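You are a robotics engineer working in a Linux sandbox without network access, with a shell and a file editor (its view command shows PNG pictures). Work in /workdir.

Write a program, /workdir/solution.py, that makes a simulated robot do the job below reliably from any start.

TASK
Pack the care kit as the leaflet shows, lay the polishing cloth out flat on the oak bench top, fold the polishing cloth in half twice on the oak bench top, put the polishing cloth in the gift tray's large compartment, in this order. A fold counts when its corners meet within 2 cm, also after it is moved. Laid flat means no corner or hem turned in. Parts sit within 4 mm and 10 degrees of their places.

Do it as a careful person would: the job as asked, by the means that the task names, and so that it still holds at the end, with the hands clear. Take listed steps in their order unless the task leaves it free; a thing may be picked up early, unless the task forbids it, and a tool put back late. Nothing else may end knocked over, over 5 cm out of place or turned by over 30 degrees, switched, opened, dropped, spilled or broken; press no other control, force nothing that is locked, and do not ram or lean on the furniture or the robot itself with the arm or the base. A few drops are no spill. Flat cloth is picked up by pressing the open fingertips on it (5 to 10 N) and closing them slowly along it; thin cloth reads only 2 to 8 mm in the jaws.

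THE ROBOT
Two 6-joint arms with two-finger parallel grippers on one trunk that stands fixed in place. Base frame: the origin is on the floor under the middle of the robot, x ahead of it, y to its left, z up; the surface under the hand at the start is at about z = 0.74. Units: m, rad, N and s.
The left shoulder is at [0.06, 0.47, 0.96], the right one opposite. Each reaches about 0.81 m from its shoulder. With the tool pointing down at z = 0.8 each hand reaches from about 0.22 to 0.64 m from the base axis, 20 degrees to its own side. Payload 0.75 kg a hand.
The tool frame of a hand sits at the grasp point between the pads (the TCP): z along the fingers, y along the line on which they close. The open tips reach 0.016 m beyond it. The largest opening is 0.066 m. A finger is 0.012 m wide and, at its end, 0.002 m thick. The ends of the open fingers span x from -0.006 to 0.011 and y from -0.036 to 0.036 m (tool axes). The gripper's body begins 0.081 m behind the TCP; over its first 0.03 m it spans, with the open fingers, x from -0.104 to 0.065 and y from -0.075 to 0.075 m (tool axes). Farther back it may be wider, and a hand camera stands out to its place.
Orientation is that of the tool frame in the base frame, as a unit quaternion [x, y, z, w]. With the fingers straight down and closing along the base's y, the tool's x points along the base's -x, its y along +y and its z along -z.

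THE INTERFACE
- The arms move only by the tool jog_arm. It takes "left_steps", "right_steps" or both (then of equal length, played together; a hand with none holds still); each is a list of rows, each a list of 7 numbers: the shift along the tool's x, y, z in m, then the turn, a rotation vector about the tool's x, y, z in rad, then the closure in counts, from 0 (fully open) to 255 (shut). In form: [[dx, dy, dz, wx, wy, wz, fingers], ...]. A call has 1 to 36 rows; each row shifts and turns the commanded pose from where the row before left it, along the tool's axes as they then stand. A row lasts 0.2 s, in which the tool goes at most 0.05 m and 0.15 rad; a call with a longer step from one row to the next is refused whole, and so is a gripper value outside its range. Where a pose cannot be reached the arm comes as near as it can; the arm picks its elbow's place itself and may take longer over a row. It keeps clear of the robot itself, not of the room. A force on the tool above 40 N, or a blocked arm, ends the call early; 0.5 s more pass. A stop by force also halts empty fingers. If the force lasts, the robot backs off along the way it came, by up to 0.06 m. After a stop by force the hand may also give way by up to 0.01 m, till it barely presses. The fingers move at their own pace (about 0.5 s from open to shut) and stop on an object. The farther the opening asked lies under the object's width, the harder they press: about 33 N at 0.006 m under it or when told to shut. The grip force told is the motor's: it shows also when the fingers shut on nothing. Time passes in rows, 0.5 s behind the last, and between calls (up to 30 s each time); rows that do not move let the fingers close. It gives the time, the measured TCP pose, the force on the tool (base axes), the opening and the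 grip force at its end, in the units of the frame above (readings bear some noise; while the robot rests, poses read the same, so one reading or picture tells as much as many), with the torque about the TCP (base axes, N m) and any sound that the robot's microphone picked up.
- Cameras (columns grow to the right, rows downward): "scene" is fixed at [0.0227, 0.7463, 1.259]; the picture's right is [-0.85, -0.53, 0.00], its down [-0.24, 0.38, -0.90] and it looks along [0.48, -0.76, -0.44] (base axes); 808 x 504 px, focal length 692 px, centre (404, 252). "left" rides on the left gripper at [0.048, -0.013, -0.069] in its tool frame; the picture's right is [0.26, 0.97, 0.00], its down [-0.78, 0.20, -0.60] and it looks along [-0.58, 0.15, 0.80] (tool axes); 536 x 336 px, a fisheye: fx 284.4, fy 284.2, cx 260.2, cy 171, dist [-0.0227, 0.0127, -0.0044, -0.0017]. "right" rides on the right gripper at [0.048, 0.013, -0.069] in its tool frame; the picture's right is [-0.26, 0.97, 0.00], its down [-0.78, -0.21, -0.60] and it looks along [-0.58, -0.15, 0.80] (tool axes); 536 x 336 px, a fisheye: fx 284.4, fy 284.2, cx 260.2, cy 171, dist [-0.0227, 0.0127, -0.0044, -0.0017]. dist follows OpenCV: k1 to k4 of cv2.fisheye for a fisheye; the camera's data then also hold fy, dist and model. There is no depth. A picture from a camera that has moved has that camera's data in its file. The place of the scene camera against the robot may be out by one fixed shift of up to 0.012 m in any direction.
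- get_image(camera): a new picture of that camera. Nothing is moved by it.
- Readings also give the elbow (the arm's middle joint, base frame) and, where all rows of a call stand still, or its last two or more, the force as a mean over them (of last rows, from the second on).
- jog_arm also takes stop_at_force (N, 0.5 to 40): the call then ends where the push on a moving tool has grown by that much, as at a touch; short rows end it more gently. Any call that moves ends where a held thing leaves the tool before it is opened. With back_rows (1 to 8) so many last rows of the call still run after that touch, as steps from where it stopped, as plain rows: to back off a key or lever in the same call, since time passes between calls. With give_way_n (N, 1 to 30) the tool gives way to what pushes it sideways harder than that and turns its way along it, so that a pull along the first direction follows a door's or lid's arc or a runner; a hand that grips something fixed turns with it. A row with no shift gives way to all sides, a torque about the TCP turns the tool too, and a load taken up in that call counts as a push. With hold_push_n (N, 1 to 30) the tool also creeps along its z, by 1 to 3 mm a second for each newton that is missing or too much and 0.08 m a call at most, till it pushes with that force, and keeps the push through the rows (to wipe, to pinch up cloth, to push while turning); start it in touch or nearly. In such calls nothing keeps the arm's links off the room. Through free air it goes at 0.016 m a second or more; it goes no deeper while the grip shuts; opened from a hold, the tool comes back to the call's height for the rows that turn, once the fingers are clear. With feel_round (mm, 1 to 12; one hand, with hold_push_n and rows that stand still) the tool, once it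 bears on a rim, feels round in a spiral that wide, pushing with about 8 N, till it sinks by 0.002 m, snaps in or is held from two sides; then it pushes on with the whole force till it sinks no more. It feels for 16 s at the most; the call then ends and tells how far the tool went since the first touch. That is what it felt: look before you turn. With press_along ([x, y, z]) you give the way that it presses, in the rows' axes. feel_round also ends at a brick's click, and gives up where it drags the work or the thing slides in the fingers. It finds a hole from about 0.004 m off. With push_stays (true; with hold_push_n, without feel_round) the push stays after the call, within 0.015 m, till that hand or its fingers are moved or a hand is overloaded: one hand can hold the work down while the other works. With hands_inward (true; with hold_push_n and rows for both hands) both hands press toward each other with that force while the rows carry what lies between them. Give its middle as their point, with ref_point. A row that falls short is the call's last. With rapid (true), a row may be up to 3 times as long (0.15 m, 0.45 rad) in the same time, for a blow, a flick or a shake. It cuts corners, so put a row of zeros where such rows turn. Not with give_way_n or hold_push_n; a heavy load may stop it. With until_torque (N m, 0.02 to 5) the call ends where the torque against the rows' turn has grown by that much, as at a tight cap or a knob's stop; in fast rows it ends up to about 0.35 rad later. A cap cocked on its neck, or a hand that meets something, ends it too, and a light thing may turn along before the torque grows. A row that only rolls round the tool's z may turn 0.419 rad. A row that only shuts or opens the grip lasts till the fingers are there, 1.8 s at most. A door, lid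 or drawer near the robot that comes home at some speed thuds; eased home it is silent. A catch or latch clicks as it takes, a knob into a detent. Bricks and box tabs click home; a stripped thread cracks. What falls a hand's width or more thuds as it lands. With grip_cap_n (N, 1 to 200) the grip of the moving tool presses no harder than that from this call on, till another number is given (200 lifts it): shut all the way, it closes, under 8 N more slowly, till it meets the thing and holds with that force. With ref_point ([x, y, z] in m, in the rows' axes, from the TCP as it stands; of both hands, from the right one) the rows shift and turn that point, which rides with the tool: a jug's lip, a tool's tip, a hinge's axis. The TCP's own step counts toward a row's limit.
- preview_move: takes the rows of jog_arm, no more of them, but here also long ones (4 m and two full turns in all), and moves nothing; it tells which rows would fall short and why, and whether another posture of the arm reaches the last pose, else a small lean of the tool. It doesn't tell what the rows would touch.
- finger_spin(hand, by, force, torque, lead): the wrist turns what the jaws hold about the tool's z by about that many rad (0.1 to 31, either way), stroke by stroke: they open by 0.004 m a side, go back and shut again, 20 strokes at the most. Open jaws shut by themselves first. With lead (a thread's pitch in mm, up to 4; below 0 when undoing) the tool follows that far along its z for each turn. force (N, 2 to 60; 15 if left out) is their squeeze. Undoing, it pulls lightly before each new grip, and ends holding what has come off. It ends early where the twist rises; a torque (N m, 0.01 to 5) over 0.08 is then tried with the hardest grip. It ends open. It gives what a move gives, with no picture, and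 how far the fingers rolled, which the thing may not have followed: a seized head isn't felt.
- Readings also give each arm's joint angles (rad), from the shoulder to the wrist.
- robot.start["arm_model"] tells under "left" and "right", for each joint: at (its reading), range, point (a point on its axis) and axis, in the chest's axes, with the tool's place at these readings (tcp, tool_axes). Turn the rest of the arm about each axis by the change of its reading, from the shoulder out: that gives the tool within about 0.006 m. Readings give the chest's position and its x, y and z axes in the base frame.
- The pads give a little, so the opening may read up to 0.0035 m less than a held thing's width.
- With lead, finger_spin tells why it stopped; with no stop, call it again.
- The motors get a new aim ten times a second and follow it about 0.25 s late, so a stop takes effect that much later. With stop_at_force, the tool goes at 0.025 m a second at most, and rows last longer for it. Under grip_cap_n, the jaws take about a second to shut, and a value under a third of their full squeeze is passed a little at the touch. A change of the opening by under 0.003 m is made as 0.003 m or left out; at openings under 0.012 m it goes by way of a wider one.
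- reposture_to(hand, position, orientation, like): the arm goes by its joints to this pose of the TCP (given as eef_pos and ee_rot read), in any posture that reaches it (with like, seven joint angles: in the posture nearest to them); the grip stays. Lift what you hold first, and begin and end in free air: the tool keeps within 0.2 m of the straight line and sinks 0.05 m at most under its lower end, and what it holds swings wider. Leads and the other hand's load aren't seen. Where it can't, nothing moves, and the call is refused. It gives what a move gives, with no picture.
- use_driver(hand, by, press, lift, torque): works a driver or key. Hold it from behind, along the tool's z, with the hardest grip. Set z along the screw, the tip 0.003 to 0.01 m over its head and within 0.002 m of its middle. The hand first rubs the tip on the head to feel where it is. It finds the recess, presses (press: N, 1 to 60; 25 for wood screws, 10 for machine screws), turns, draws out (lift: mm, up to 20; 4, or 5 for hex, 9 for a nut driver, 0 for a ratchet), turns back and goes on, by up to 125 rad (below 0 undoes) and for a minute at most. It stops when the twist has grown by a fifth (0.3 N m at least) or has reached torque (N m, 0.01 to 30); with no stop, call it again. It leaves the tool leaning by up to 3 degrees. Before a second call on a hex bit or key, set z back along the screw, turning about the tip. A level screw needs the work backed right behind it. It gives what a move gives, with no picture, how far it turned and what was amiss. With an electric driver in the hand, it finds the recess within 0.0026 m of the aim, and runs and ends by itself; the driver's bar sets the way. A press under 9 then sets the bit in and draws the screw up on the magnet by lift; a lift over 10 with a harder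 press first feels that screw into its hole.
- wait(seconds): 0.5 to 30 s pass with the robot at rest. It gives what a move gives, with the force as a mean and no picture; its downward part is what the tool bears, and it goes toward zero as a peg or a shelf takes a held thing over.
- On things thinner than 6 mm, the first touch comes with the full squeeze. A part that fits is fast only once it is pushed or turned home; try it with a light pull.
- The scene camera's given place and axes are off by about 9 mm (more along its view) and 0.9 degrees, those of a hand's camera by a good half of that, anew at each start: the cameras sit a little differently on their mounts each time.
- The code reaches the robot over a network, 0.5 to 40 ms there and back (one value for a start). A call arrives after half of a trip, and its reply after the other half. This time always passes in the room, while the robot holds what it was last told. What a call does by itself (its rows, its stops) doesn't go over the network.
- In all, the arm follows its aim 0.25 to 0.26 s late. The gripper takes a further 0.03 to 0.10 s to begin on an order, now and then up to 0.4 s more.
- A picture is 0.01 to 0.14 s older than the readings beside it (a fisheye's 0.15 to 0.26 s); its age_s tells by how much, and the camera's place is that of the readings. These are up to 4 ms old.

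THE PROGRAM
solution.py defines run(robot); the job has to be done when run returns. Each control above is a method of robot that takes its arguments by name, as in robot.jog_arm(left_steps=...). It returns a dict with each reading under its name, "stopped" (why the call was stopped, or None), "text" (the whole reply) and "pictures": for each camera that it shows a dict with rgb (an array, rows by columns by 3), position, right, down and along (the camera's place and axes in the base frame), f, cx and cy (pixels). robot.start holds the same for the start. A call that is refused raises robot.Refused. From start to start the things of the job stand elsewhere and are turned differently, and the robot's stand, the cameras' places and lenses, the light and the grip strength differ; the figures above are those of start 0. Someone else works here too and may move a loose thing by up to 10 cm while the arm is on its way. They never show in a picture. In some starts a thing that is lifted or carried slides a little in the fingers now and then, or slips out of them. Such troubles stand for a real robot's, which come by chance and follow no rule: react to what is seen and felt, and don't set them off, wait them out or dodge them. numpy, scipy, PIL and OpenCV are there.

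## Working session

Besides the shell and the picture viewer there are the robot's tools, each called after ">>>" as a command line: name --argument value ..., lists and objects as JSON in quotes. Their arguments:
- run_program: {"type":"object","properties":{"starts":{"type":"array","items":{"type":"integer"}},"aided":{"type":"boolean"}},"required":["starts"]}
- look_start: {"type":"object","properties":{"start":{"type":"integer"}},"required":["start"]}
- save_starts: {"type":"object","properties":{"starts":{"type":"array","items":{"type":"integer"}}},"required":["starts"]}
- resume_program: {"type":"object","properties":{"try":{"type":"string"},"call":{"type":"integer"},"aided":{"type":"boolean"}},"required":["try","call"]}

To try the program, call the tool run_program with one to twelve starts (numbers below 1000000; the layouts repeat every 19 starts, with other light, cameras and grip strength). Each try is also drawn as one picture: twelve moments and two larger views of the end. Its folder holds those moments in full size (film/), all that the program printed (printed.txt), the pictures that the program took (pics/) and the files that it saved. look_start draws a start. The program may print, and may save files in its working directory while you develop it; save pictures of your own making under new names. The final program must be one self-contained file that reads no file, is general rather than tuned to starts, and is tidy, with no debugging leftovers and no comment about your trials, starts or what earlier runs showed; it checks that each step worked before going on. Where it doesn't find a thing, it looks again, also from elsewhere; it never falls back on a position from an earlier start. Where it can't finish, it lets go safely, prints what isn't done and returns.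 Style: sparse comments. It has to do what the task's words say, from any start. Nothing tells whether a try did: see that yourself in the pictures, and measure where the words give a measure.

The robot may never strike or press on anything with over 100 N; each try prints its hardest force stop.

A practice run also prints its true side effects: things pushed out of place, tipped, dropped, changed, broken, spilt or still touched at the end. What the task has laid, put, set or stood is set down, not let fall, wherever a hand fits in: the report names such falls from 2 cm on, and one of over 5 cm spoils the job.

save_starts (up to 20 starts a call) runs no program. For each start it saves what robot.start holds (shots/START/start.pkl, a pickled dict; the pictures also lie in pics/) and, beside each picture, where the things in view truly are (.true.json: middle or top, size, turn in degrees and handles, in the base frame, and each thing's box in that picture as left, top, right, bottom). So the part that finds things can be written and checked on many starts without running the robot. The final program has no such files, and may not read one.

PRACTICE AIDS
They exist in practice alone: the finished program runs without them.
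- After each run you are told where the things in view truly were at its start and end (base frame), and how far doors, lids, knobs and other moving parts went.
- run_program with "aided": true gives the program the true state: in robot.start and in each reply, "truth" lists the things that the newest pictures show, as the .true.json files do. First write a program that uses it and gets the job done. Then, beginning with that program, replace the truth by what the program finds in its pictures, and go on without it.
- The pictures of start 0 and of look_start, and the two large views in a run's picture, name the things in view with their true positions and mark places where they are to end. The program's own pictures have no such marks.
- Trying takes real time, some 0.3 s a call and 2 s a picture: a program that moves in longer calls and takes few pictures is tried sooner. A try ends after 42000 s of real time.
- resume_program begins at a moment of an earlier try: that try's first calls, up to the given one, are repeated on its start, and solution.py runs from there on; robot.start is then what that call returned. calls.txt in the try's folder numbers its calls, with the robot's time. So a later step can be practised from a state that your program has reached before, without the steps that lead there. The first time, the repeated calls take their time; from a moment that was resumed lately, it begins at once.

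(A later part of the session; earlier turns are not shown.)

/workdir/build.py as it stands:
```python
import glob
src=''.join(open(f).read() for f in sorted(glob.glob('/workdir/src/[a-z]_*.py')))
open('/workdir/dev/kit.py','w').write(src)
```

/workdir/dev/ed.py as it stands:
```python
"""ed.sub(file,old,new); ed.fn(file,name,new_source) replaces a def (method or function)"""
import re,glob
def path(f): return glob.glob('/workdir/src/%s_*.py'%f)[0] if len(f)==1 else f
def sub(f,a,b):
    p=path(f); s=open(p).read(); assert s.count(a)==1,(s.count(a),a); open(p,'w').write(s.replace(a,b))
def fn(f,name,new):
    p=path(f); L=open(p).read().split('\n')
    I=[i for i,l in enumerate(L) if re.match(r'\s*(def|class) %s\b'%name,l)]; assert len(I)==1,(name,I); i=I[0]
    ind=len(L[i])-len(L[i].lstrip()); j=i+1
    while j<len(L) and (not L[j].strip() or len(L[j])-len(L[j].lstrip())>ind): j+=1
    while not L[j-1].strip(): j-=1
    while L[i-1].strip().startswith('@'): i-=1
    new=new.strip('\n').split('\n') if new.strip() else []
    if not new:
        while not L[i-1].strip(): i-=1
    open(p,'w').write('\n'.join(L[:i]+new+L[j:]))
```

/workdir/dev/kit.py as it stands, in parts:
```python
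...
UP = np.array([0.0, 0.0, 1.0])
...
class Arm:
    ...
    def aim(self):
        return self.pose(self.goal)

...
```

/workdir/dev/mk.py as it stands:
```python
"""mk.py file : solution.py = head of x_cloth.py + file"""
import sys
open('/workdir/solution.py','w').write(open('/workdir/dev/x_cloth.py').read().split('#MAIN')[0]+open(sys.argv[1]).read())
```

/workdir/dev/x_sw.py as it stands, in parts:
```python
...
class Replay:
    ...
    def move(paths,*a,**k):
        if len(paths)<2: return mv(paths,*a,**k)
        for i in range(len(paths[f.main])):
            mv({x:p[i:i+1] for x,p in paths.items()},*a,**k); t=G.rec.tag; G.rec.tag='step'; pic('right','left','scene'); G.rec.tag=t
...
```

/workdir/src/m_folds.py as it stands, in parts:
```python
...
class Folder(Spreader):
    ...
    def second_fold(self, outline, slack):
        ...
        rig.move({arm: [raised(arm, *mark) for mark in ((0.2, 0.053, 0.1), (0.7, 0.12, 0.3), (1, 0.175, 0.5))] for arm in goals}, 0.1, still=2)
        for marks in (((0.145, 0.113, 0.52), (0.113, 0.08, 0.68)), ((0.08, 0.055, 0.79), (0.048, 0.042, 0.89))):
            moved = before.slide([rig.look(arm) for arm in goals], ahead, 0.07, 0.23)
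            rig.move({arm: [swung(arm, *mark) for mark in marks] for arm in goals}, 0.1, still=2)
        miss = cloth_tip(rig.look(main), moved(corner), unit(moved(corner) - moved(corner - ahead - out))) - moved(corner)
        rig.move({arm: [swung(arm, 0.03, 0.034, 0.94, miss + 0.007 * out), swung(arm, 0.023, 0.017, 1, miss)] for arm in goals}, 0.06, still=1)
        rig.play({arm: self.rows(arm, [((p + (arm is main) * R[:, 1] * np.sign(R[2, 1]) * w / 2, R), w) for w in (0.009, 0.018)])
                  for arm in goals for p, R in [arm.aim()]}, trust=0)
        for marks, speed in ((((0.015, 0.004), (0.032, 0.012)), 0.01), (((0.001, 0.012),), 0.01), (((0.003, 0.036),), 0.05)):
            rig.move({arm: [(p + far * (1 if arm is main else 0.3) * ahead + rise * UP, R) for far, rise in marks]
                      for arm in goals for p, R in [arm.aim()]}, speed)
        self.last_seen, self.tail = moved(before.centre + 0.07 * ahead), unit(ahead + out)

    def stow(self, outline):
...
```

```bash
cd /workdir/dev; python3 - <<'EOF'
from ed import *
sub('m','''        for marks, speed in ((((0.015, 0.004), (0.032, 0.012)), 0.01), (((0.001, 0.012),), 0.01), (((0.003, 0.036),), 0.05)):
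            rig.move({arm: [(p + far * (1 if arm is main else 0.3) * ahead + rise * UP, R) for far, rise in marks]
                      for arm in goals for p, R in [arm.aim()]}, speed)
''','''        rig.move({arm: [(p + far * (1 if arm is main else 0.3) * ahead + rise * UP, R)
                        for far, rise in ((0.015, 0.004), (0.032, 0.012), (0.036, 0.06))]
                  for arm in goals for p, R in [arm.aim()]}, 0.01)
''')
EOF
python3 ../build.py; python3 mk.py x_f.py; cat n15.py n17.py
```

```text
"""n15.py RUNS: cache clamp data into tmp/clamp/"""
from off import *
import t1,os
from s9 import last,corners
os.makedirs('/workdir/tmp/clamp',exist_ok=True)
def slim(v):
    v.update(); v=copy.copy(v); v.arm=None; v.truth=None; v.rgb=v.rgb.astype(np.float16); return v
for d in t1.dirs(sys.argv[1:]):
    T=open(d+'/log.txt').read().split('\n')
    if sum(' F1 ' in l for l in T)!=1 or sum('take_corners@' in l for l in T)!=1 or not any(' IN ' in l for l in T): continue
    f,off=last(d); L,arms,V=replay(d)
    for x in f.rig.arms: arms[x.side].errors=x.errors
    rng=lambda l:(int(re.search(r'@(\d+)',l).group(1)),int(l.split()[0]))
    cs=lambda l:np.array(eval(re.search(r'\[\[\S*\]\]',l).group(0)))
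    i=[i for i,l in enumerate(T) if 'take_corners@' in l][0]; n0,n1=rng(T[i]); m0,m1=rng([x for x in T[:i] if ' see@' in x][-1]); e=rng([x for x in T if 'second_fold@' in x][0])[1]
    S=[]
    for n,name,kw,r,tag in L:
        if m1<n<=e and 'left_eef_pos' in r:
            for a in arms.values(): a.read(r)
            S.append(dict(n=n,name=name,tips={s:a.tips() for s,a in arms.items()},R={s:a.pose()[1] for s,a in arms.items()},truth=r.get('truth'),pics=list(r.get('pictures',{}))))
    pickle.dump(dict(far=[slim(v) for v in V if m0<v.n<=m1],near=[slim(v) for v in V if m1<v.n<=e],S=S,off=off,n0=n0,n1=n1,c=cs(T[i]),
        PAT=cs([T[k-1] for k,l in enumerate(T) if ' PAT ' in l][0]),END=cs([T[k-1] for k,l in enumerate(T) if ' IN ' in l][-1])),open('/workdir/tmp/clamp/%s.pkl'%t1.nm(d),'wb'))
"""hinge position after F2"""
from n6 import *
import t1,os
from s9 import last,corners
I=lambda v:str(np.round(v).astype(int).tolist()).replace(' ','')
rows=[]
for d in t1.dirs(sys.argv[1:]):
    p='/workdir/tmp/clamp/%s.pkl'%t1.nm(d)
    if not os.path.exists(p): continue
    D=pickle.load(open(p,'rb'))
    if 'hinge' not in D:
        T=open(d+'/log.txt').read().split('\n'); f,off=last(d); L,arms,V=replay(d)
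        for x in f.rig.arms: arms[x.side].errors=x.errors
        l=[T[k-1] for k,l in enumerate(T) if ' F2 ' in l][0]; m0,m1=int(re.search(r'@(\d+)',l).group(1)),int(l.split()[0]); W=[v for v in V if m0<v.n<=m1]
        for v in W: v.update()
        o=Outline(W); a=heading(o.yaw()); out=-np.cross(UP,a); D['hinge']=[o.hem(o.centre+s*out,t*a)*1000 for s in (.05,-.05) for t in (-1,1)]; pickle.dump(D,open(p,'wb'))
    S=[s for s in D['S'] if s['n']>D['n1'] and s['name']=='jog_arm']; h=D['hinge']; P=D['PAT']; e=D['END']
    T=lambda s,k='right':((s['tips'][k]-[0,0,.74])*1000-P[0])[[0,2]]
    rows.append((round(h[1][0]-h[0][0]),round(P[0][0]-h[0][0]),round(h[3][0]-h[2][0]),t1.nm(d),'c0',P[0][0],*[I(T(s)) for s in S[:4]],'L',I(T(S[0],'left')),I(T(S[3],'left')),'| PAT',(P[1]-P[0])[0],(P[2]-P[0])[0],'END',-(e[1]-e[0])[1],-(e[2]-e[0])[1]))
print('len out, bottom len, len in | tips rel c0: top, 1.0, .35, release | c1,c2 overshoot')
for r in sorted(rows,key=lambda r:r[-2]): print(*r)
```

>>> run_program --starts '[211,212,213,214,216,217,218,219,220,221,222,223]' --aided true

```text
start 211: the program ran to its end; ended at 582 s after 294 calls; force stops 0; side effects: care basket was pushed out of place; picture: runs/187_start211/film.png
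truly, at the start (base frame, m): silver dip jar middle [0.404, 0.24, 0.772], turned 163.0 degrees; gem wash bottle middle [0.562, 0.265, 0.786], turned -90.0 degrees; rouge stick middle [0.507, 0.265, 0.78], turned -90.0 degrees; polish stick middle [0.352, 0.351, 0.75], turned -180.0 degrees; buffing block middle [0.305, 0.242, 0.771], turned -4.0 degrees; polishing cloth middle [0.484, -0.34, 0.759], its own corners [[0.559, -0.237, 0.781], [0.382, -0.275, 0.745], [0.4, -0.434, 0.745], [0.576, -0.386, 0.747]], 41% lying open; oak bench top top [0.645, 0.085, 0.74], turned -90.0 degrees; gift tray's large compartment top [0.395, 0.085, 0.745], turned -90.0 degrees; gift tray middle [0.43, 0.085, 0.753], turned -90.0 degrees; care goods board middle [0.44, 0.265, 0.744], turned -90.0 degrees; small basket middle [0.48, -0.34, 0.77], turned -84.0 degrees
truly, at the end (base frame, m): silver dip jar middle [0.404, 0.24, 0.772], turned 163.0 degrees; gem wash bottle middle [0.562, 0.265, 0.786], turned -90.0 degrees; rouge stick middle [0.507, 0.265, 0.78], turned -90.0 degrees; polish stick middle [0.352, 0.351, 0.75], turned -180.0 degrees; buffing block middle [0.305, 0.242, 0.771], turned -4.0 degrees; polishing cloth middle [0.387, 0.08, 0.75], its own corners [[0.318, 0.015, 0.746], [0.316, 0.02, 0.756], [0.317, 0.023, 0.749], [0.325, 0.014, 0.748]], 25% lying open; oak bench top top [0.645, 0.085, 0.74], turned -90.0 degrees; gift tray's large compartment top [0.395, 0.085, 0.745], turned -90.0 degrees; gift tray middle [0.43, 0.085, 0.753], turned -90.0 degrees; care goods board middle [0.44, 0.265, 0.744], turned -90.0 degrees; teal t-shirt middle [0.627, 0.631, 0.766], its own corners (two of the hem, then the upper outer ends) [[0.604, 0.686, 0.746], [0.65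, 0.66, 0.742], [0.593, 0.621, 0.741], [0.773, 0.632, 0.747]], the middle of its top edge [0.665, 0.591, 0.742], 20% lying open

start 212: the program ran to its end; ended at 584 s after 294 calls; force stops 0; side effects: care basket was pushed out of place; picture: runs/187_start212/film.png
truly, at the start (base frame, m): silver dip jar middle [0.446, 0.293, 0.772], turned 47.0 degrees; gem wash bottle middle [0.625, 0.213, 0.778], turned 59.0 degrees; rouge stick middle [0.556, 0.27, 0.78], turned -42.0 degrees; polish stick middle [0.342, 0.206, 0.77], turned -174.0 degrees; buffing block middle [0.355, 0.333, 0.751], turned 110.0 degrees; polishing cloth middle [0.482, -0.459, 0.759], its own corners [[0.591, -0.393, 0.781], [0.413, -0.36, 0.745], [0.369, -0.514, 0.745], [0.55, -0.537, 0.747]], 40% lying open; oak bench top top [0.645, 0.085, 0.74], turned -90.0 degrees; gift tray's large compartment top [0.396, 0.085, 0.745], turned -90.0 degrees; care goods board middle [0.44, 0.265, 0.744], turned -90.0 degrees; gift tray middle [0.43, 0.085, 0.753], turned -90.0 degrees; small basket middle [0.479, -0.457, 0.77], turned -106.0 degrees; care kit leaflet middle [0.779, 0.037, 0.873], turned -91.0 degrees
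truly, at the end (base frame, m): silver dip jar middle [0.446, 0.293, 0.772], turned 47.0 degrees; gem wash bottle middle [0.625, 0.213, 0.778], turned 59.0 degrees; rouge stick middle [0.556, 0.27, 0.78], turned -42.0 degrees; polish stick middle [0.342, 0.205, 0.769], turned -174.0 degrees; buffing block middle [0.355, 0.333, 0.751], turned 110.0 degrees; polishing cloth middle [0.395, 0.07, 0.75], its own corners [[0.327, 0.009, 0.746], [0.325, 0.002, 0.756], [0.324, 0.006, 0.747], [0.334, 0.007, 0.747]], 26% lying open; oak bench top top [0.645, 0.085, 0.74], turned -90.0 degrees; gift tray's large compartment top [0.395, 0.084, 0.745], turned -90.0 degrees; gift tray middle [0.43, 0.084, 0.753], turned -90.0 degrees; care goods board middle [0.44, 0.265, 0.744], turned -90.0 degrees; care kit leaflet middle [0.779, 0.037, 0.873], turned -91.0 degrees; teal t-shirt middle [0.627, 0.63, 0.766], its own corners (two of the hem, then the upper outer ends) [[0.604, 0.685, 0.746], [0.651, 0.66, 0.742], [0.593, 0.621, 0.741], [0.773, 0.632, 0.747]], the middle of its top edge [0.665, 0.591, 0.742], 20% lying open

start 213: the program ran to its end; ended at 587 s after 287 calls; force stops 0; side effects: care basket was pushed out of place; picture: runs/187_start213/film.png
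truly, at the start (base frame, m): silver dip jar middle [0.443, 0.265, 0.772], turned -90.0 degrees; gem wash bottle middle [0.636, 0.238, 0.755], turned 85.0 degrees; rouge stick middle [0.386, 0.287, 0.78], turned -91.0 degrees; polish stick middle [0.538, 0.344, 0.75], turned -180.0 degrees; buffing block middle [0.326, 0.265, 0.771], turned -90.0 degrees; polishing cloth middle [0.523, -0.386, 0.759], its own corners [[0.632, -0.319, 0.781], [0.454, -0.287, 0.745], [0.411, -0.441, 0.745], [0.592, -0.463, 0.747]], 40% lying open; oak bench top top [0.645, 0.085, 0.74], turned -90.0 degrees; gift tray's large compartment top [0.396, 0.085, 0.745], turned -90.0 degrees; gift tray middle [0.43, 0.085, 0.753], turned -90.0 degrees; care goods board middle [0.44, 0.265, 0.744], turned -90.0 degrees; small basket middle [0.52, -0.384, 0.77], turned -106.0 degrees
truly, at the end (base frame, m): silver dip jar middle [0.443, 0.265, 0.772], turned -90.0 degrees; gem wash bottle middle [0.636, 0.238, 0.755], turned 85.0 degrees; rouge stick middle [0.386, 0.287, 0.78], turned -91.0 degrees; polish stick middle [0.538, 0.344, 0.75], turned -180.0 degrees; buffing block middle [0.326, 0.265, 0.771], turned -90.0 degrees; polishing cloth middle [0.405, -0.198, 0.742], its own corners [[0.547, -0.341, 0.741], [0.549, -0.073, 0.743], [0.271, -0.061, 0.743], [0.27, -0.333, 0.746]], 99% lying open; oak bench top top [0.645, 0.085, 0.74], turned -90.0 degrees; gift tray's large compartment top [0.396, 0.085, 0.745], turned -90.0 degrees; gift tray middle [0.43, 0.085, 0.753], turned -90.0 degrees; care goods board middle [0.44, 0.265, 0.744], turned -90.0 degrees; care kit leaflet middle [0.778, 0.16, 0.873], turned -102.0 degrees; teal t-shirt middle [0.627, 0.63, 0.766], its own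 corners (two of the hem, then the upper outer ends) [[0.604, 0.685, 0.746], [0.651, 0.66, 0.742], [0.593, 0.621, 0.741], [0.773, 0.632, 0.747]], the middle of its top edge [0.665, 0.591, 0.742], 20% lying open

start 214: the program ran to its end; ended at 567 s after 284 calls; force stops 0; side effects: care basket was pushed out of place; picture: runs/187_start214/film.png
truly, at the start (base frame, m): silver dip jar middle [0.326, 0.266, 0.772], turned 96.0 degrees; gem wash bottle middle [0.583, 0.298, 0.786], turned 19.0 degrees; rouge stick middle [0.394, 0.249, 0.78], turned 176.0 degrees; polish stick middle [0.406, 0.348, 0.75], turned 2.0 degrees; buffing block middle [0.524, 0.285, 0.771], turned 37.0 degrees; polishing cloth middle [0.583, -0.443, 0.759], its own corners [[0.709, -0.42, 0.781], [0.555, -0.325, 0.745], [0.458, -0.453, 0.745], [0.619, -0.54, 0.747]], 41% lying open; oak bench top top [0.645, 0.085, 0.74], turned -90.0 degrees; gift tray's large compartment top [0.396, 0.085, 0.745], turned -90.0 degrees; care goods board middle [0.453, 0.269, 0.744], turned -88.0 degrees; gift tray middle [0.43, 0.085, 0.753], turned -90.0 degrees
truly, at the end (base frame, m): silver dip jar middle [0.326, 0.266, 0.772], turned 96.0 degrees; gem wash bottle middle [0.583, 0.298, 0.786], turned 19.0 degrees; rouge stick middle [0.394, 0.249, 0.78], turned 176.0 degrees; polish stick middle [0.406, 0.348, 0.75], turned 2.0 degrees; buffing block middle [0.524, 0.285, 0.771], turned 37.0 degrees; polishing cloth middle [0.399, -0.19, 0.742], its own corners [[0.548, -0.327, 0.741], [0.536, -0.058, 0.741], [0.258, -0.061, 0.745], [0.272, -0.33, 0.75]], 99% lying open; oak bench top top [0.645, 0.085, 0.74], turned -90.0 degrees; gift tray's large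 compartment top [0.396, 0.085, 0.745], turned -90.0 degrees; gift tray middle [0.43, 0.085, 0.753], turned -90.0 degrees; care goods board middle [0.453, 0.269, 0.744], turned -88.0 degrees; teal t-shirt middle [0.627, 0.63, 0.766], its own corners (two of the hem, then the upper outer ends) [[0.604, 0.685, 0.746], [0.651, 0.66, 0.742], [0.593, 0.621, 0.741], [0.773, 0.632, 0.747]], the middle of its top edge [0.665, 0.591, 0.742], 20% lying open

start 216: the program ran to its end; ended at 546 s after 277 calls; force stops 0; side effects: care basket was pushed out of place; picture: runs/187_start216/film.png
truly, at the start (base frame, m): silver dip jar middle [0.443, 0.265, 0.772], turned -90.0 degrees; gem wash bottle middle [0.558, 0.294, 0.786], turned 25.0 degrees; rouge stick middle [0.544, 0.214, 0.772], turned -174.0 degrees; polish stick middle [0.38, 0.206, 0.77], turned 6.0 degrees; buffing block middle [0.326, 0.265, 0.771], turned -90.0 degrees; polishing cloth middle [0.691, -0.315, 0.759], its own corners [[0.796, -0.241, 0.781], [0.616, -0.22, 0.745], [0.582, -0.377, 0.745], [0.764, -0.387, 0.747]], 40% lying open; oak bench top top [0.645, 0.085, 0.74], turned -90.0 degrees; gift tray's large compartment top [0.396, 0.085, 0.745], turned -90.0 degrees; gift tray middle [0.43, 0.085, 0.753], turned -90.0 degrees; care goods board middle [0.44, 0.265, 0.744], turned -90.0 degrees; care kit leaflet middle [0.776, 0.091, 0.873], turned -93.0 degrees
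truly, at the end (base frame, m): silver dip jar middle [0.443, 0.265, 0.772], turned -90.0 degrees; gem wash bottle middle [0.558, 0.294, 0.786], turned 25.0 degrees; rouge stick middle [0.544, 0.214, 0.772], turned -174.0 degrees; polish stick middle [0.381, 0.206, 0.77], turned 5.0 degrees; buffing block middle [0.326, 0.265, 0.771], turned -90.0 degrees; polishing cloth middle [0.402, 0.077, 0.75], its own corners [[0.339, 0.005, 0.746], [0.336, 0.01, 0.752], [0.337, 0.01, 0.75], [0.346, 0.007, 0.748]], 26% lying open; oak bench top top [0.645, 0.085, 0.74], turned -90.0 degrees; gift tray's large compartment top [0.396, 0.085, 0.745], turned -90.0 degrees; gift tray middle [0.43, 0.085, 0.753], turned -90.0 degrees; care goods board middle [0.44, 0.265, 0.744], turned -90.0 degrees; care kit leaflet middle [0.776, 0.091, 0.873], turned -93.0 degrees

start 217: the program ran to its end; ended at 542 s after 276 calls; force stops 0; side effects: care basket was pushed out of place; picture: runs/187_start217/film.png
truly, at the start (base frame, m): silver dip jar middle [0.456, 0.273, 0.772], turned -86.0 degrees; gem wash bottle middle [0.516, 0.283, 0.786], turned 179.0 degrees; rouge stick middle [0.637, 0.207, 0.75], turned -170.0 degrees; polish stick middle [0.403, 0.286, 0.78], turned 180.0 degrees; buffing block middle [0.294, 0.279, 0.769], turned -131.0 degrees; polishing cloth middle [0.634, -0.456, 0.759], its own corners [[0.699, -0.346, 0.781], [0.526, -0.401, 0.745], [0.559, -0.557, 0.745], [0.73, -0.493, 0.747]], 40% lying open; oak bench top top [0.645, 0.085, 0.74], turned -90.0 degrees; gift tray's large compartment top [0.395, 0.085, 0.745], turned -90.0 degrees; gift tray middle [0.43, 0.085, 0.753], turned -90.0 degrees; care goods board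 middle [0.453, 0.273, 0.744], turned -86.0 degrees; small basket middle [0.63, -0.456, 0.77], turned -78.0 degrees
truly, at the end (base frame, m): silver dip jar middle [0.456, 0.273, 0.772], turned -86.0 degrees; gem wash bottle middle [0.516, 0.283, 0.786], turned 179.0 degrees; rouge stick middle [0.637, 0.207, 0.75], turned -170.0 degrees; polish stick middle [0.403, 0.286, 0.78], turned 180.0 degrees; buffing block middle [0.294, 0.279, 0.769], turned -131.0 degrees; polishing cloth middle [0.402, 0.066, 0.749], its own corners [[0.343, -0.011, 0.746], [0.339, 0.002, 0.753], [0.34, -0.005, 0.751], [0.349, -0.013, 0.749]], 27% lying open; oak bench top top [0.645, 0.085, 0.74], turned -90.0 degrees; gift tray's large compartment top [0.395, 0.085, 0.745], turned -90.0 degrees; gift tray middle [0.43, 0.085, 0.753], turned -90.0 degrees; care goods board middle [0.453, 0.273, 0.744], turned -86.0 degrees; care kit leaflet middle [0.79, 0.038, 0.873], turned -80.0 degrees; teal t-shirt middle [0.627, 0.631, 0.766], its own corners (two of the hem, then the upper outer ends) [[0.604, 0.686, 0.746], [0.65, 0.66, 0.742], [0.593, 0.621, 0.741], [0.773, 0.632, 0.747]], the middle of its top edge [0.665, 0.591, 0.742], 20% lying open

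start 218: the program ran to its end; ended at 555 s after 279 calls; force stops 0; side effects: care basket was pushed out of place; picture: runs/187_start218/film.png
truly, at the start (base frame, m): silver dip jar middle [0.3, 0.265, 0.772], turned 167.0 degrees; gem wash bottle middle [0.578, 0.233, 0.786], turned 119.0 degrees; rouge stick middle [0.497, 0.294, 0.78], turned 12.0 degrees; polish stick middle [0.57, 0.352, 0.75], turned 1.0 degrees; buffing block middle [0.378, 0.333, 0.751], turned -90.0 degrees; polishing cloth middle [0.505, -0.325, 0.759], its own corners [[0.587, -0.227, 0.781], [0.408, -0.253, 0.745], [0.416, -0.413, 0.745], [0.595, -0.376, 0.747]], 40% lying open; oak bench top top [0.645, 0.085, 0.74], turned -90.0 degrees; gift tray's large compartment top [0.396, 0.085, 0.745], turned -90.0 degrees; care goods board middle [0.44, 0.265, 0.744], turned -90.0 degrees; gift tray middle [0.43, 0.085, 0.753], turned -90.0 degrees; small basket middle [0.502, -0.324, 0.77], turned -87.0 degrees
truly, at the end (base frame, m): silver dip jar middle [0.3, 0.265, 0.772], turned 167.0 degrees; gem wash bottle middle [0.578, 0.233, 0.786], turned 119.0 degrees; rouge stick middle [0.497, 0.294, 0.78], turned 12.0 degrees; polish stick middle [0.57, 0.352, 0.75], turned 1.0 degrees; buffing block middle [0.378, 0.333, 0.751], turned -90.0 degrees; polishing cloth middle [0.392, 0.082, 0.749], its own corners [[0.324, 0.013, 0.746], [0.325, 0.018, 0.753], [0.326, 0.018, 0.751], [0.329, 0.013, 0.748]], 25% lying open; oak bench top top [0.645, 0.085, 0.74], turned -90.0 degrees; gift tray's large compartment top [0.396, 0.085, 0.745], turned -90.0 degrees; gift tray middle [0.43, 0.085, 0.753], turned -90.0 degrees; care goods board middle [0.44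, 0.265, 0.744], turned -90.0 degrees; care kit leaflet middle [0.78, 0.054, 0.873], turned -105.0 degrees; teal t-shirt middle [0.627, 0.63, 0.766], its own corners (two of the hem, then the upper outer ends) [[0.604, 0.685, 0.746], [0.651, 0.66, 0.742], [0.593, 0.621, 0.741], [0.773, 0.632, 0.747]], the middle of its top edge [0.665, 0.591, 0.742], 20% lying open

start 219: the program ran to its end; ended at 552 s after 280 calls; force stops 0; side effects: care basket was pushed out of place; picture: runs/187_start219/film.png
truly, at the start (base frame, m): silver dip jar middle [0.447, 0.243, 0.772], turned -78.0 degrees; gem wash bottle middle [0.627, 0.262, 0.756], turned 88.0 degrees; rouge stick middle [0.301, 0.342, 0.75], turned 0.0 degrees; polish stick middle [0.315, 0.206, 0.77], turned 113.0 degrees; buffing block middle [0.326, 0.265, 0.771], turned -90.0 degrees; polishing cloth middle [0.592, -0.406, 0.759], its own corners [[0.633, -0.285, 0.781], [0.475, -0.374, 0.745], [0.54, -0.52, 0.745], [0.694, -0.422, 0.747]], 40% lying open; oak bench top top [0.645, 0.085, 0.74], turned -90.0 degrees; gift tray's large compartment top [0.395, 0.085, 0.745], turned -90.0 degrees; care goods board middle [0.44, 0.265, 0.744], turned -90.0 degrees; gift tray middle [0.43, 0.085, 0.753], turned -90.0 degrees; care kit leaflet middle [0.75, 0.059, 0.873], turned -93.0 degrees
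truly, at the end (base frame, m): silver dip jar middle [0.447, 0.243, 0.772], turned -78.0 degrees; gem wash bottle middle [0.627, 0.262, 0.756], turned 88.0 degrees; rouge stick middle [0.301, 0.342, 0.75], turned 0.0 degrees; polish stick middle [0.316, 0.205, 0.768], turned 103.0 degrees; buffing block middle [0.326, 0.265, 0.771], turned -90.0 degrees; polishing cloth middle [0.388, 0.081, 0.75], its own corners [[0.321, 0.012, 0.746], [0.318, 0.02, 0.752], [0.318, 0.02, 0.748], [0.33, 0.01, 0.748]], 27% lying open; oak bench top top [0.645, 0.085, 0.74], turned -90.0 degrees; gift tray's large compartment top [0.395, 0.084, 0.745], turned -90.0 degrees; gift tray middle [0.43, 0.084, 0.753], turned -90.0 degrees; care goods board middle [0.44, 0.265, 0.744], turned -90.0 degrees; care kit leaflet middle [0.75, 0.059, 0.873], turned -93.0 degrees

start 220: the program ran to its end; ended at 560 s after 281 calls; force stops 0; side effects: care basket was pushed out of place; picture: runs/187_start220/film.png
truly, at the start (base frame, m): silver dip jar middle [0.449, 0.317, 0.768], turned -91.0 degrees; gem wash bottle middle [0.508, 0.237, 0.786], turned 137.0 degrees; rouge stick middle [0.498, 0.298, 0.78], turned -154.0 degrees; polish stick middle [0.386, 0.204, 0.771], turned -105.0 degrees; buffing block middle [0.285, 0.256, 0.768], turned -104.0 degrees; polishing cloth middle [0.662, -0.488, 0.759], its own corners [[0.777, -0.434, 0.781], [0.604, -0.381, 0.745], [0.543, -0.529, 0.745], [0.72, -0.573, 0.747]], 41% lying open; oak bench top top [0.645, 0.085, 0.74], turned -90.0 degrees; gift tray's large compartment top [0.396, 0.085, 0.745], turned -90.0 degrees; care goods board middle [0.448, 0.265, 0.744], turned -88.0 degrees; gift tray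 middle [0.43, 0.085, 0.753], turned -90.0 degrees
truly, at the end (base frame, m): silver dip jar middle [0.449, 0.317, 0.768], turned -91.0 degrees; gem wash bottle middle [0.508, 0.237, 0.786], turned 137.0 degrees; rouge stick middle [0.498, 0.298, 0.78], turned -154.0 degrees; polish stick middle [0.386, 0.204, 0.771], turned -103.0 degrees; buffing block middle [0.285, 0.256, 0.768], turned -104.0 degrees; polishing cloth middle [0.393, 0.081, 0.75], its own corners [[0.32, 0.02, 0.746], [0.325, 0.015, 0.752], [0.323, 0.025, 0.751], [0.325, 0.02, 0.749]], 26% lying open; oak bench top top [0.645, 0.085, 0.74], turned -90.0 degrees; gift tray's large compartment top [0.396, 0.085, 0.745], turned -90.0 degrees; gift tray middle [0.43, 0.085, 0.753], turned -90.0 degrees; care goods board middle [0.448, 0.265, 0.744], turned -88.0 degrees; care kit leaflet middle [0.794, 0.135, 0.873], turned -83.0 degrees; teal t-shirt middle [0.627, 0.63, 0.766], its own corners (two of the hem, then the upper outer ends) [[0.604, 0.685, 0.746], [0.651, 0.66, 0.742], [0.593, 0.621, 0.741], [0.773, 0.632, 0.747]], the middle of its top edge [0.665, 0.591, 0.742], 20% lying open

start 221: the program ran to its end; ended at 567 s after 298 calls; force stops 0; side effects: care basket was pushed out of place; picture: runs/187_start221/film.png
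truly, at the start (base frame, m): silver dip jar middle [0.455, 0.251, 0.772], turned -118.0 degrees; gem wash bottle middle [0.636, 0.231, 0.755], turned -93.0 degrees; rouge stick middle [0.391, 0.206, 0.769], turned 108.0 degrees; polish stick middle [0.277, 0.283, 0.772], turned 47.0 degrees; buffing block middle [0.34, 0.315, 0.768], turned -17.0 degrees; polishing cloth middle [0.513, -0.402, 0.759], its own corners [[0.621, -0.333, 0.781], [0.442, -0.305, 0.745], [0.402, -0.459, 0.745], [0.583, -0.478, 0.747]], 41% lying open; oak bench top top [0.645, 0.085, 0.74], turned -90.0 degrees; gift tray's large compartment top [0.396, 0.085, 0.745], turned -90.0 degrees; gift tray middle [0.43, 0.085, 0.753], turned -90.0 degrees; care goods board middle [0.44, 0.265, 0.744], turned -90.0 degrees; small basket middle [0.51, -0.4, 0.77], turned -105.0 degrees
truly, at the end (base frame, m): silver dip jar middle [0.455, 0.251, 0.772], turned -118.0 degrees; gem wash bottle middle [0.636, 0.231, 0.755], turned -93.0 degrees; rouge stick middle [0.391, 0.206, 0.769], turned 108.0 degrees; polish stick middle [0.277, 0.283, 0.772], turned 47.0 degrees; buffing block middle [0.34, 0.316, 0.768], turned -17.0 degrees; polishing cloth middle [0.395, 0.075, 0.75], its own corners [[0.334, 0.01, 0.746], [0.326, 0.013, 0.753], [0.332, 0.003, 0.751], [0.35, 0.018, 0.749]], 26% lying open; oak bench top top [0.645, 0.085, 0.74], turned -90.0 degrees; gift tray's large compartment top [0.395, 0.085, 0.745], turned -90.0 degrees; gift tray middle [0.43, 0.085, 0.753], turned -90.0 degrees; care goods board middle [0.44, 0.265, 0.744], turned -90.0 degrees; care kit leaflet middle [0.792, 0.108, 0.873], turned -100.0 degrees

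start 222: the program ran to its end; ended at 541 s after 274 calls; force stops 0; side effects: care basket was pushed out of place; picture: runs/187_start222/film.png
truly, at the start (base frame, m): silver dip jar middle [0.489, 0.235, 0.772], turned 81.0 degrees; gem wash bottle middle [0.398, 0.267, 0.786], turned -148.0 degrees; rouge stick middle [0.336, 0.341, 0.75], turned 180.0 degrees; polish stick middle [0.285, 0.35, 0.75], turned 6.0 degrees; buffing block middle [0.326, 0.265, 0.771], turned -90.0 degrees; polishing cloth middle [0.705, -0.418, 0.759], its own corners [[0.786, -0.319, 0.781], [0.607, -0.347, 0.745], [0.616, -0.507, 0.745], [0.795, -0.469, 0.747]], 40% lying open; oak bench top top [0.645, 0.085, 0.74], turned -90.0 degrees; gift tray's large compartment top [0.396, 0.085, 0.745], turned -90.0 degrees; care goods board middle [0.44, 0.265, 0.744], turned -90.0 degrees; gift tray middle [0.43, 0.085, 0.753], turned -90.0 degrees
truly, at the end (base frame, m): silver dip jar middle [0.489, 0.235, 0.772], turned 81.0 degrees; gem wash bottle middle [0.398, 0.267, 0.786], turned -148.0 degrees; rouge stick middle [0.336, 0.341, 0.75], turned 180.0 degrees; polish stick middle [0.285, 0.35, 0.75], turned 6.0 degrees; buffing block middle [0.326, 0.265, 0.771], turned -90.0 degrees; polishing cloth middle [0.39, 0.071, 0.749], its own corners [[0.317, 0.017, 0.746], [0.325, 0.0, 0.749], [0.327, -0.004, 0.746], [0.323, 0.017, 0.748]], 29% lying open; oak bench top top [0.645, 0.085, 0.74], turned -90.0 degrees; gift tray's large compartment top [0.395, 0.085, 0.745], turned -90.0 degrees; gift tray middle [0.43, 0.085, 0.753], turned -90.0 degrees; care goods board middle [0.44, 0.265, 0.744], turned -90.0 degrees; care kit leaflet middle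 [0.751, 0.112, 0.873], turned -101.0 degrees

start 223: the program ran to its end; ended at 576 s after 287 calls; force stops 0; side effects: none; picture: runs/187_start223/film.png
truly, at the start (base frame, m): silver dip jar middle [0.396, 0.268, 0.772], turned -87.0 degrees; gem wash bottle middle [0.567, 0.206, 0.755], turned 38.0 degrees; rouge stick middle [0.412, 0.22, 0.772], turned -91.0 degrees; polish stick middle [0.295, 0.251, 0.78], turned 23.0 degrees; buffing block middle [0.489, 0.278, 0.771], turned -87.0 degrees; polishing cloth middle [0.671, -0.454, 0.759], its own corners [[0.746, -0.35, 0.781], [0.569, -0.389, 0.745], [0.587, -0.548, 0.745], [0.763, -0.499, 0.747]], 39% lying open; oak bench top top [0.595, 0.085, 0.74], turned -90.0 degrees; gift tray's large compartment top [0.345, 0.085, 0.745], turned -90.0 degrees; care goods board middle [0.393, 0.267, 0.744], turned -87.0 degrees; gift tray middle [0.38, 0.085, 0.753], turned -90.0 degrees
truly, at the end (base frame, m): silver dip jar middle [0.396, 0.268, 0.772], turned -87.0 degrees; gem wash bottle middle [0.567, 0.206, 0.755], turned 38.0 degrees; rouge stick middle [0.412, 0.22, 0.772], turned -91.0 degrees; polish stick middle [0.295, 0.251, 0.78], turned 23.0 degrees; buffing block middle [0.489, 0.278, 0.771], turned -87.0 degrees; polishing cloth middle [0.35, 0.069, 0.749], its own corners [[0.286, -0.002, 0.746], [0.289, 0.001, 0.753], [0.289, -0.003, 0.75], [0.292, -0.005, 0.749]], 26% lying open; oak bench top top [0.595, 0.085, 0.74], turned -90.0 degrees; gift tray's large compartment top [0.345, 0.084, 0.745], turned -90.0 degrees; gift tray middle [0.38, 0.084, 0.753], turned -90.0 degrees; care goods board middle [0.393, 0.267, 0.744], turned -87.0 degrees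; teal t-shirt middle [0.577, 0.631, 0.766], its own corners (two of the hem, then the upper outer ends) [[0.554, 0.686, 0.746], [0.6, 0.66, 0.742], [0.543, 0.621, 0.741], [0.723, 0.632, 0.747]], the middle of its top edge [0.615, 0.591, 0.742], 20% lying open; care kit leaflet middle [0.716, 0.157, 0.873], turned -86.0 degrees
```

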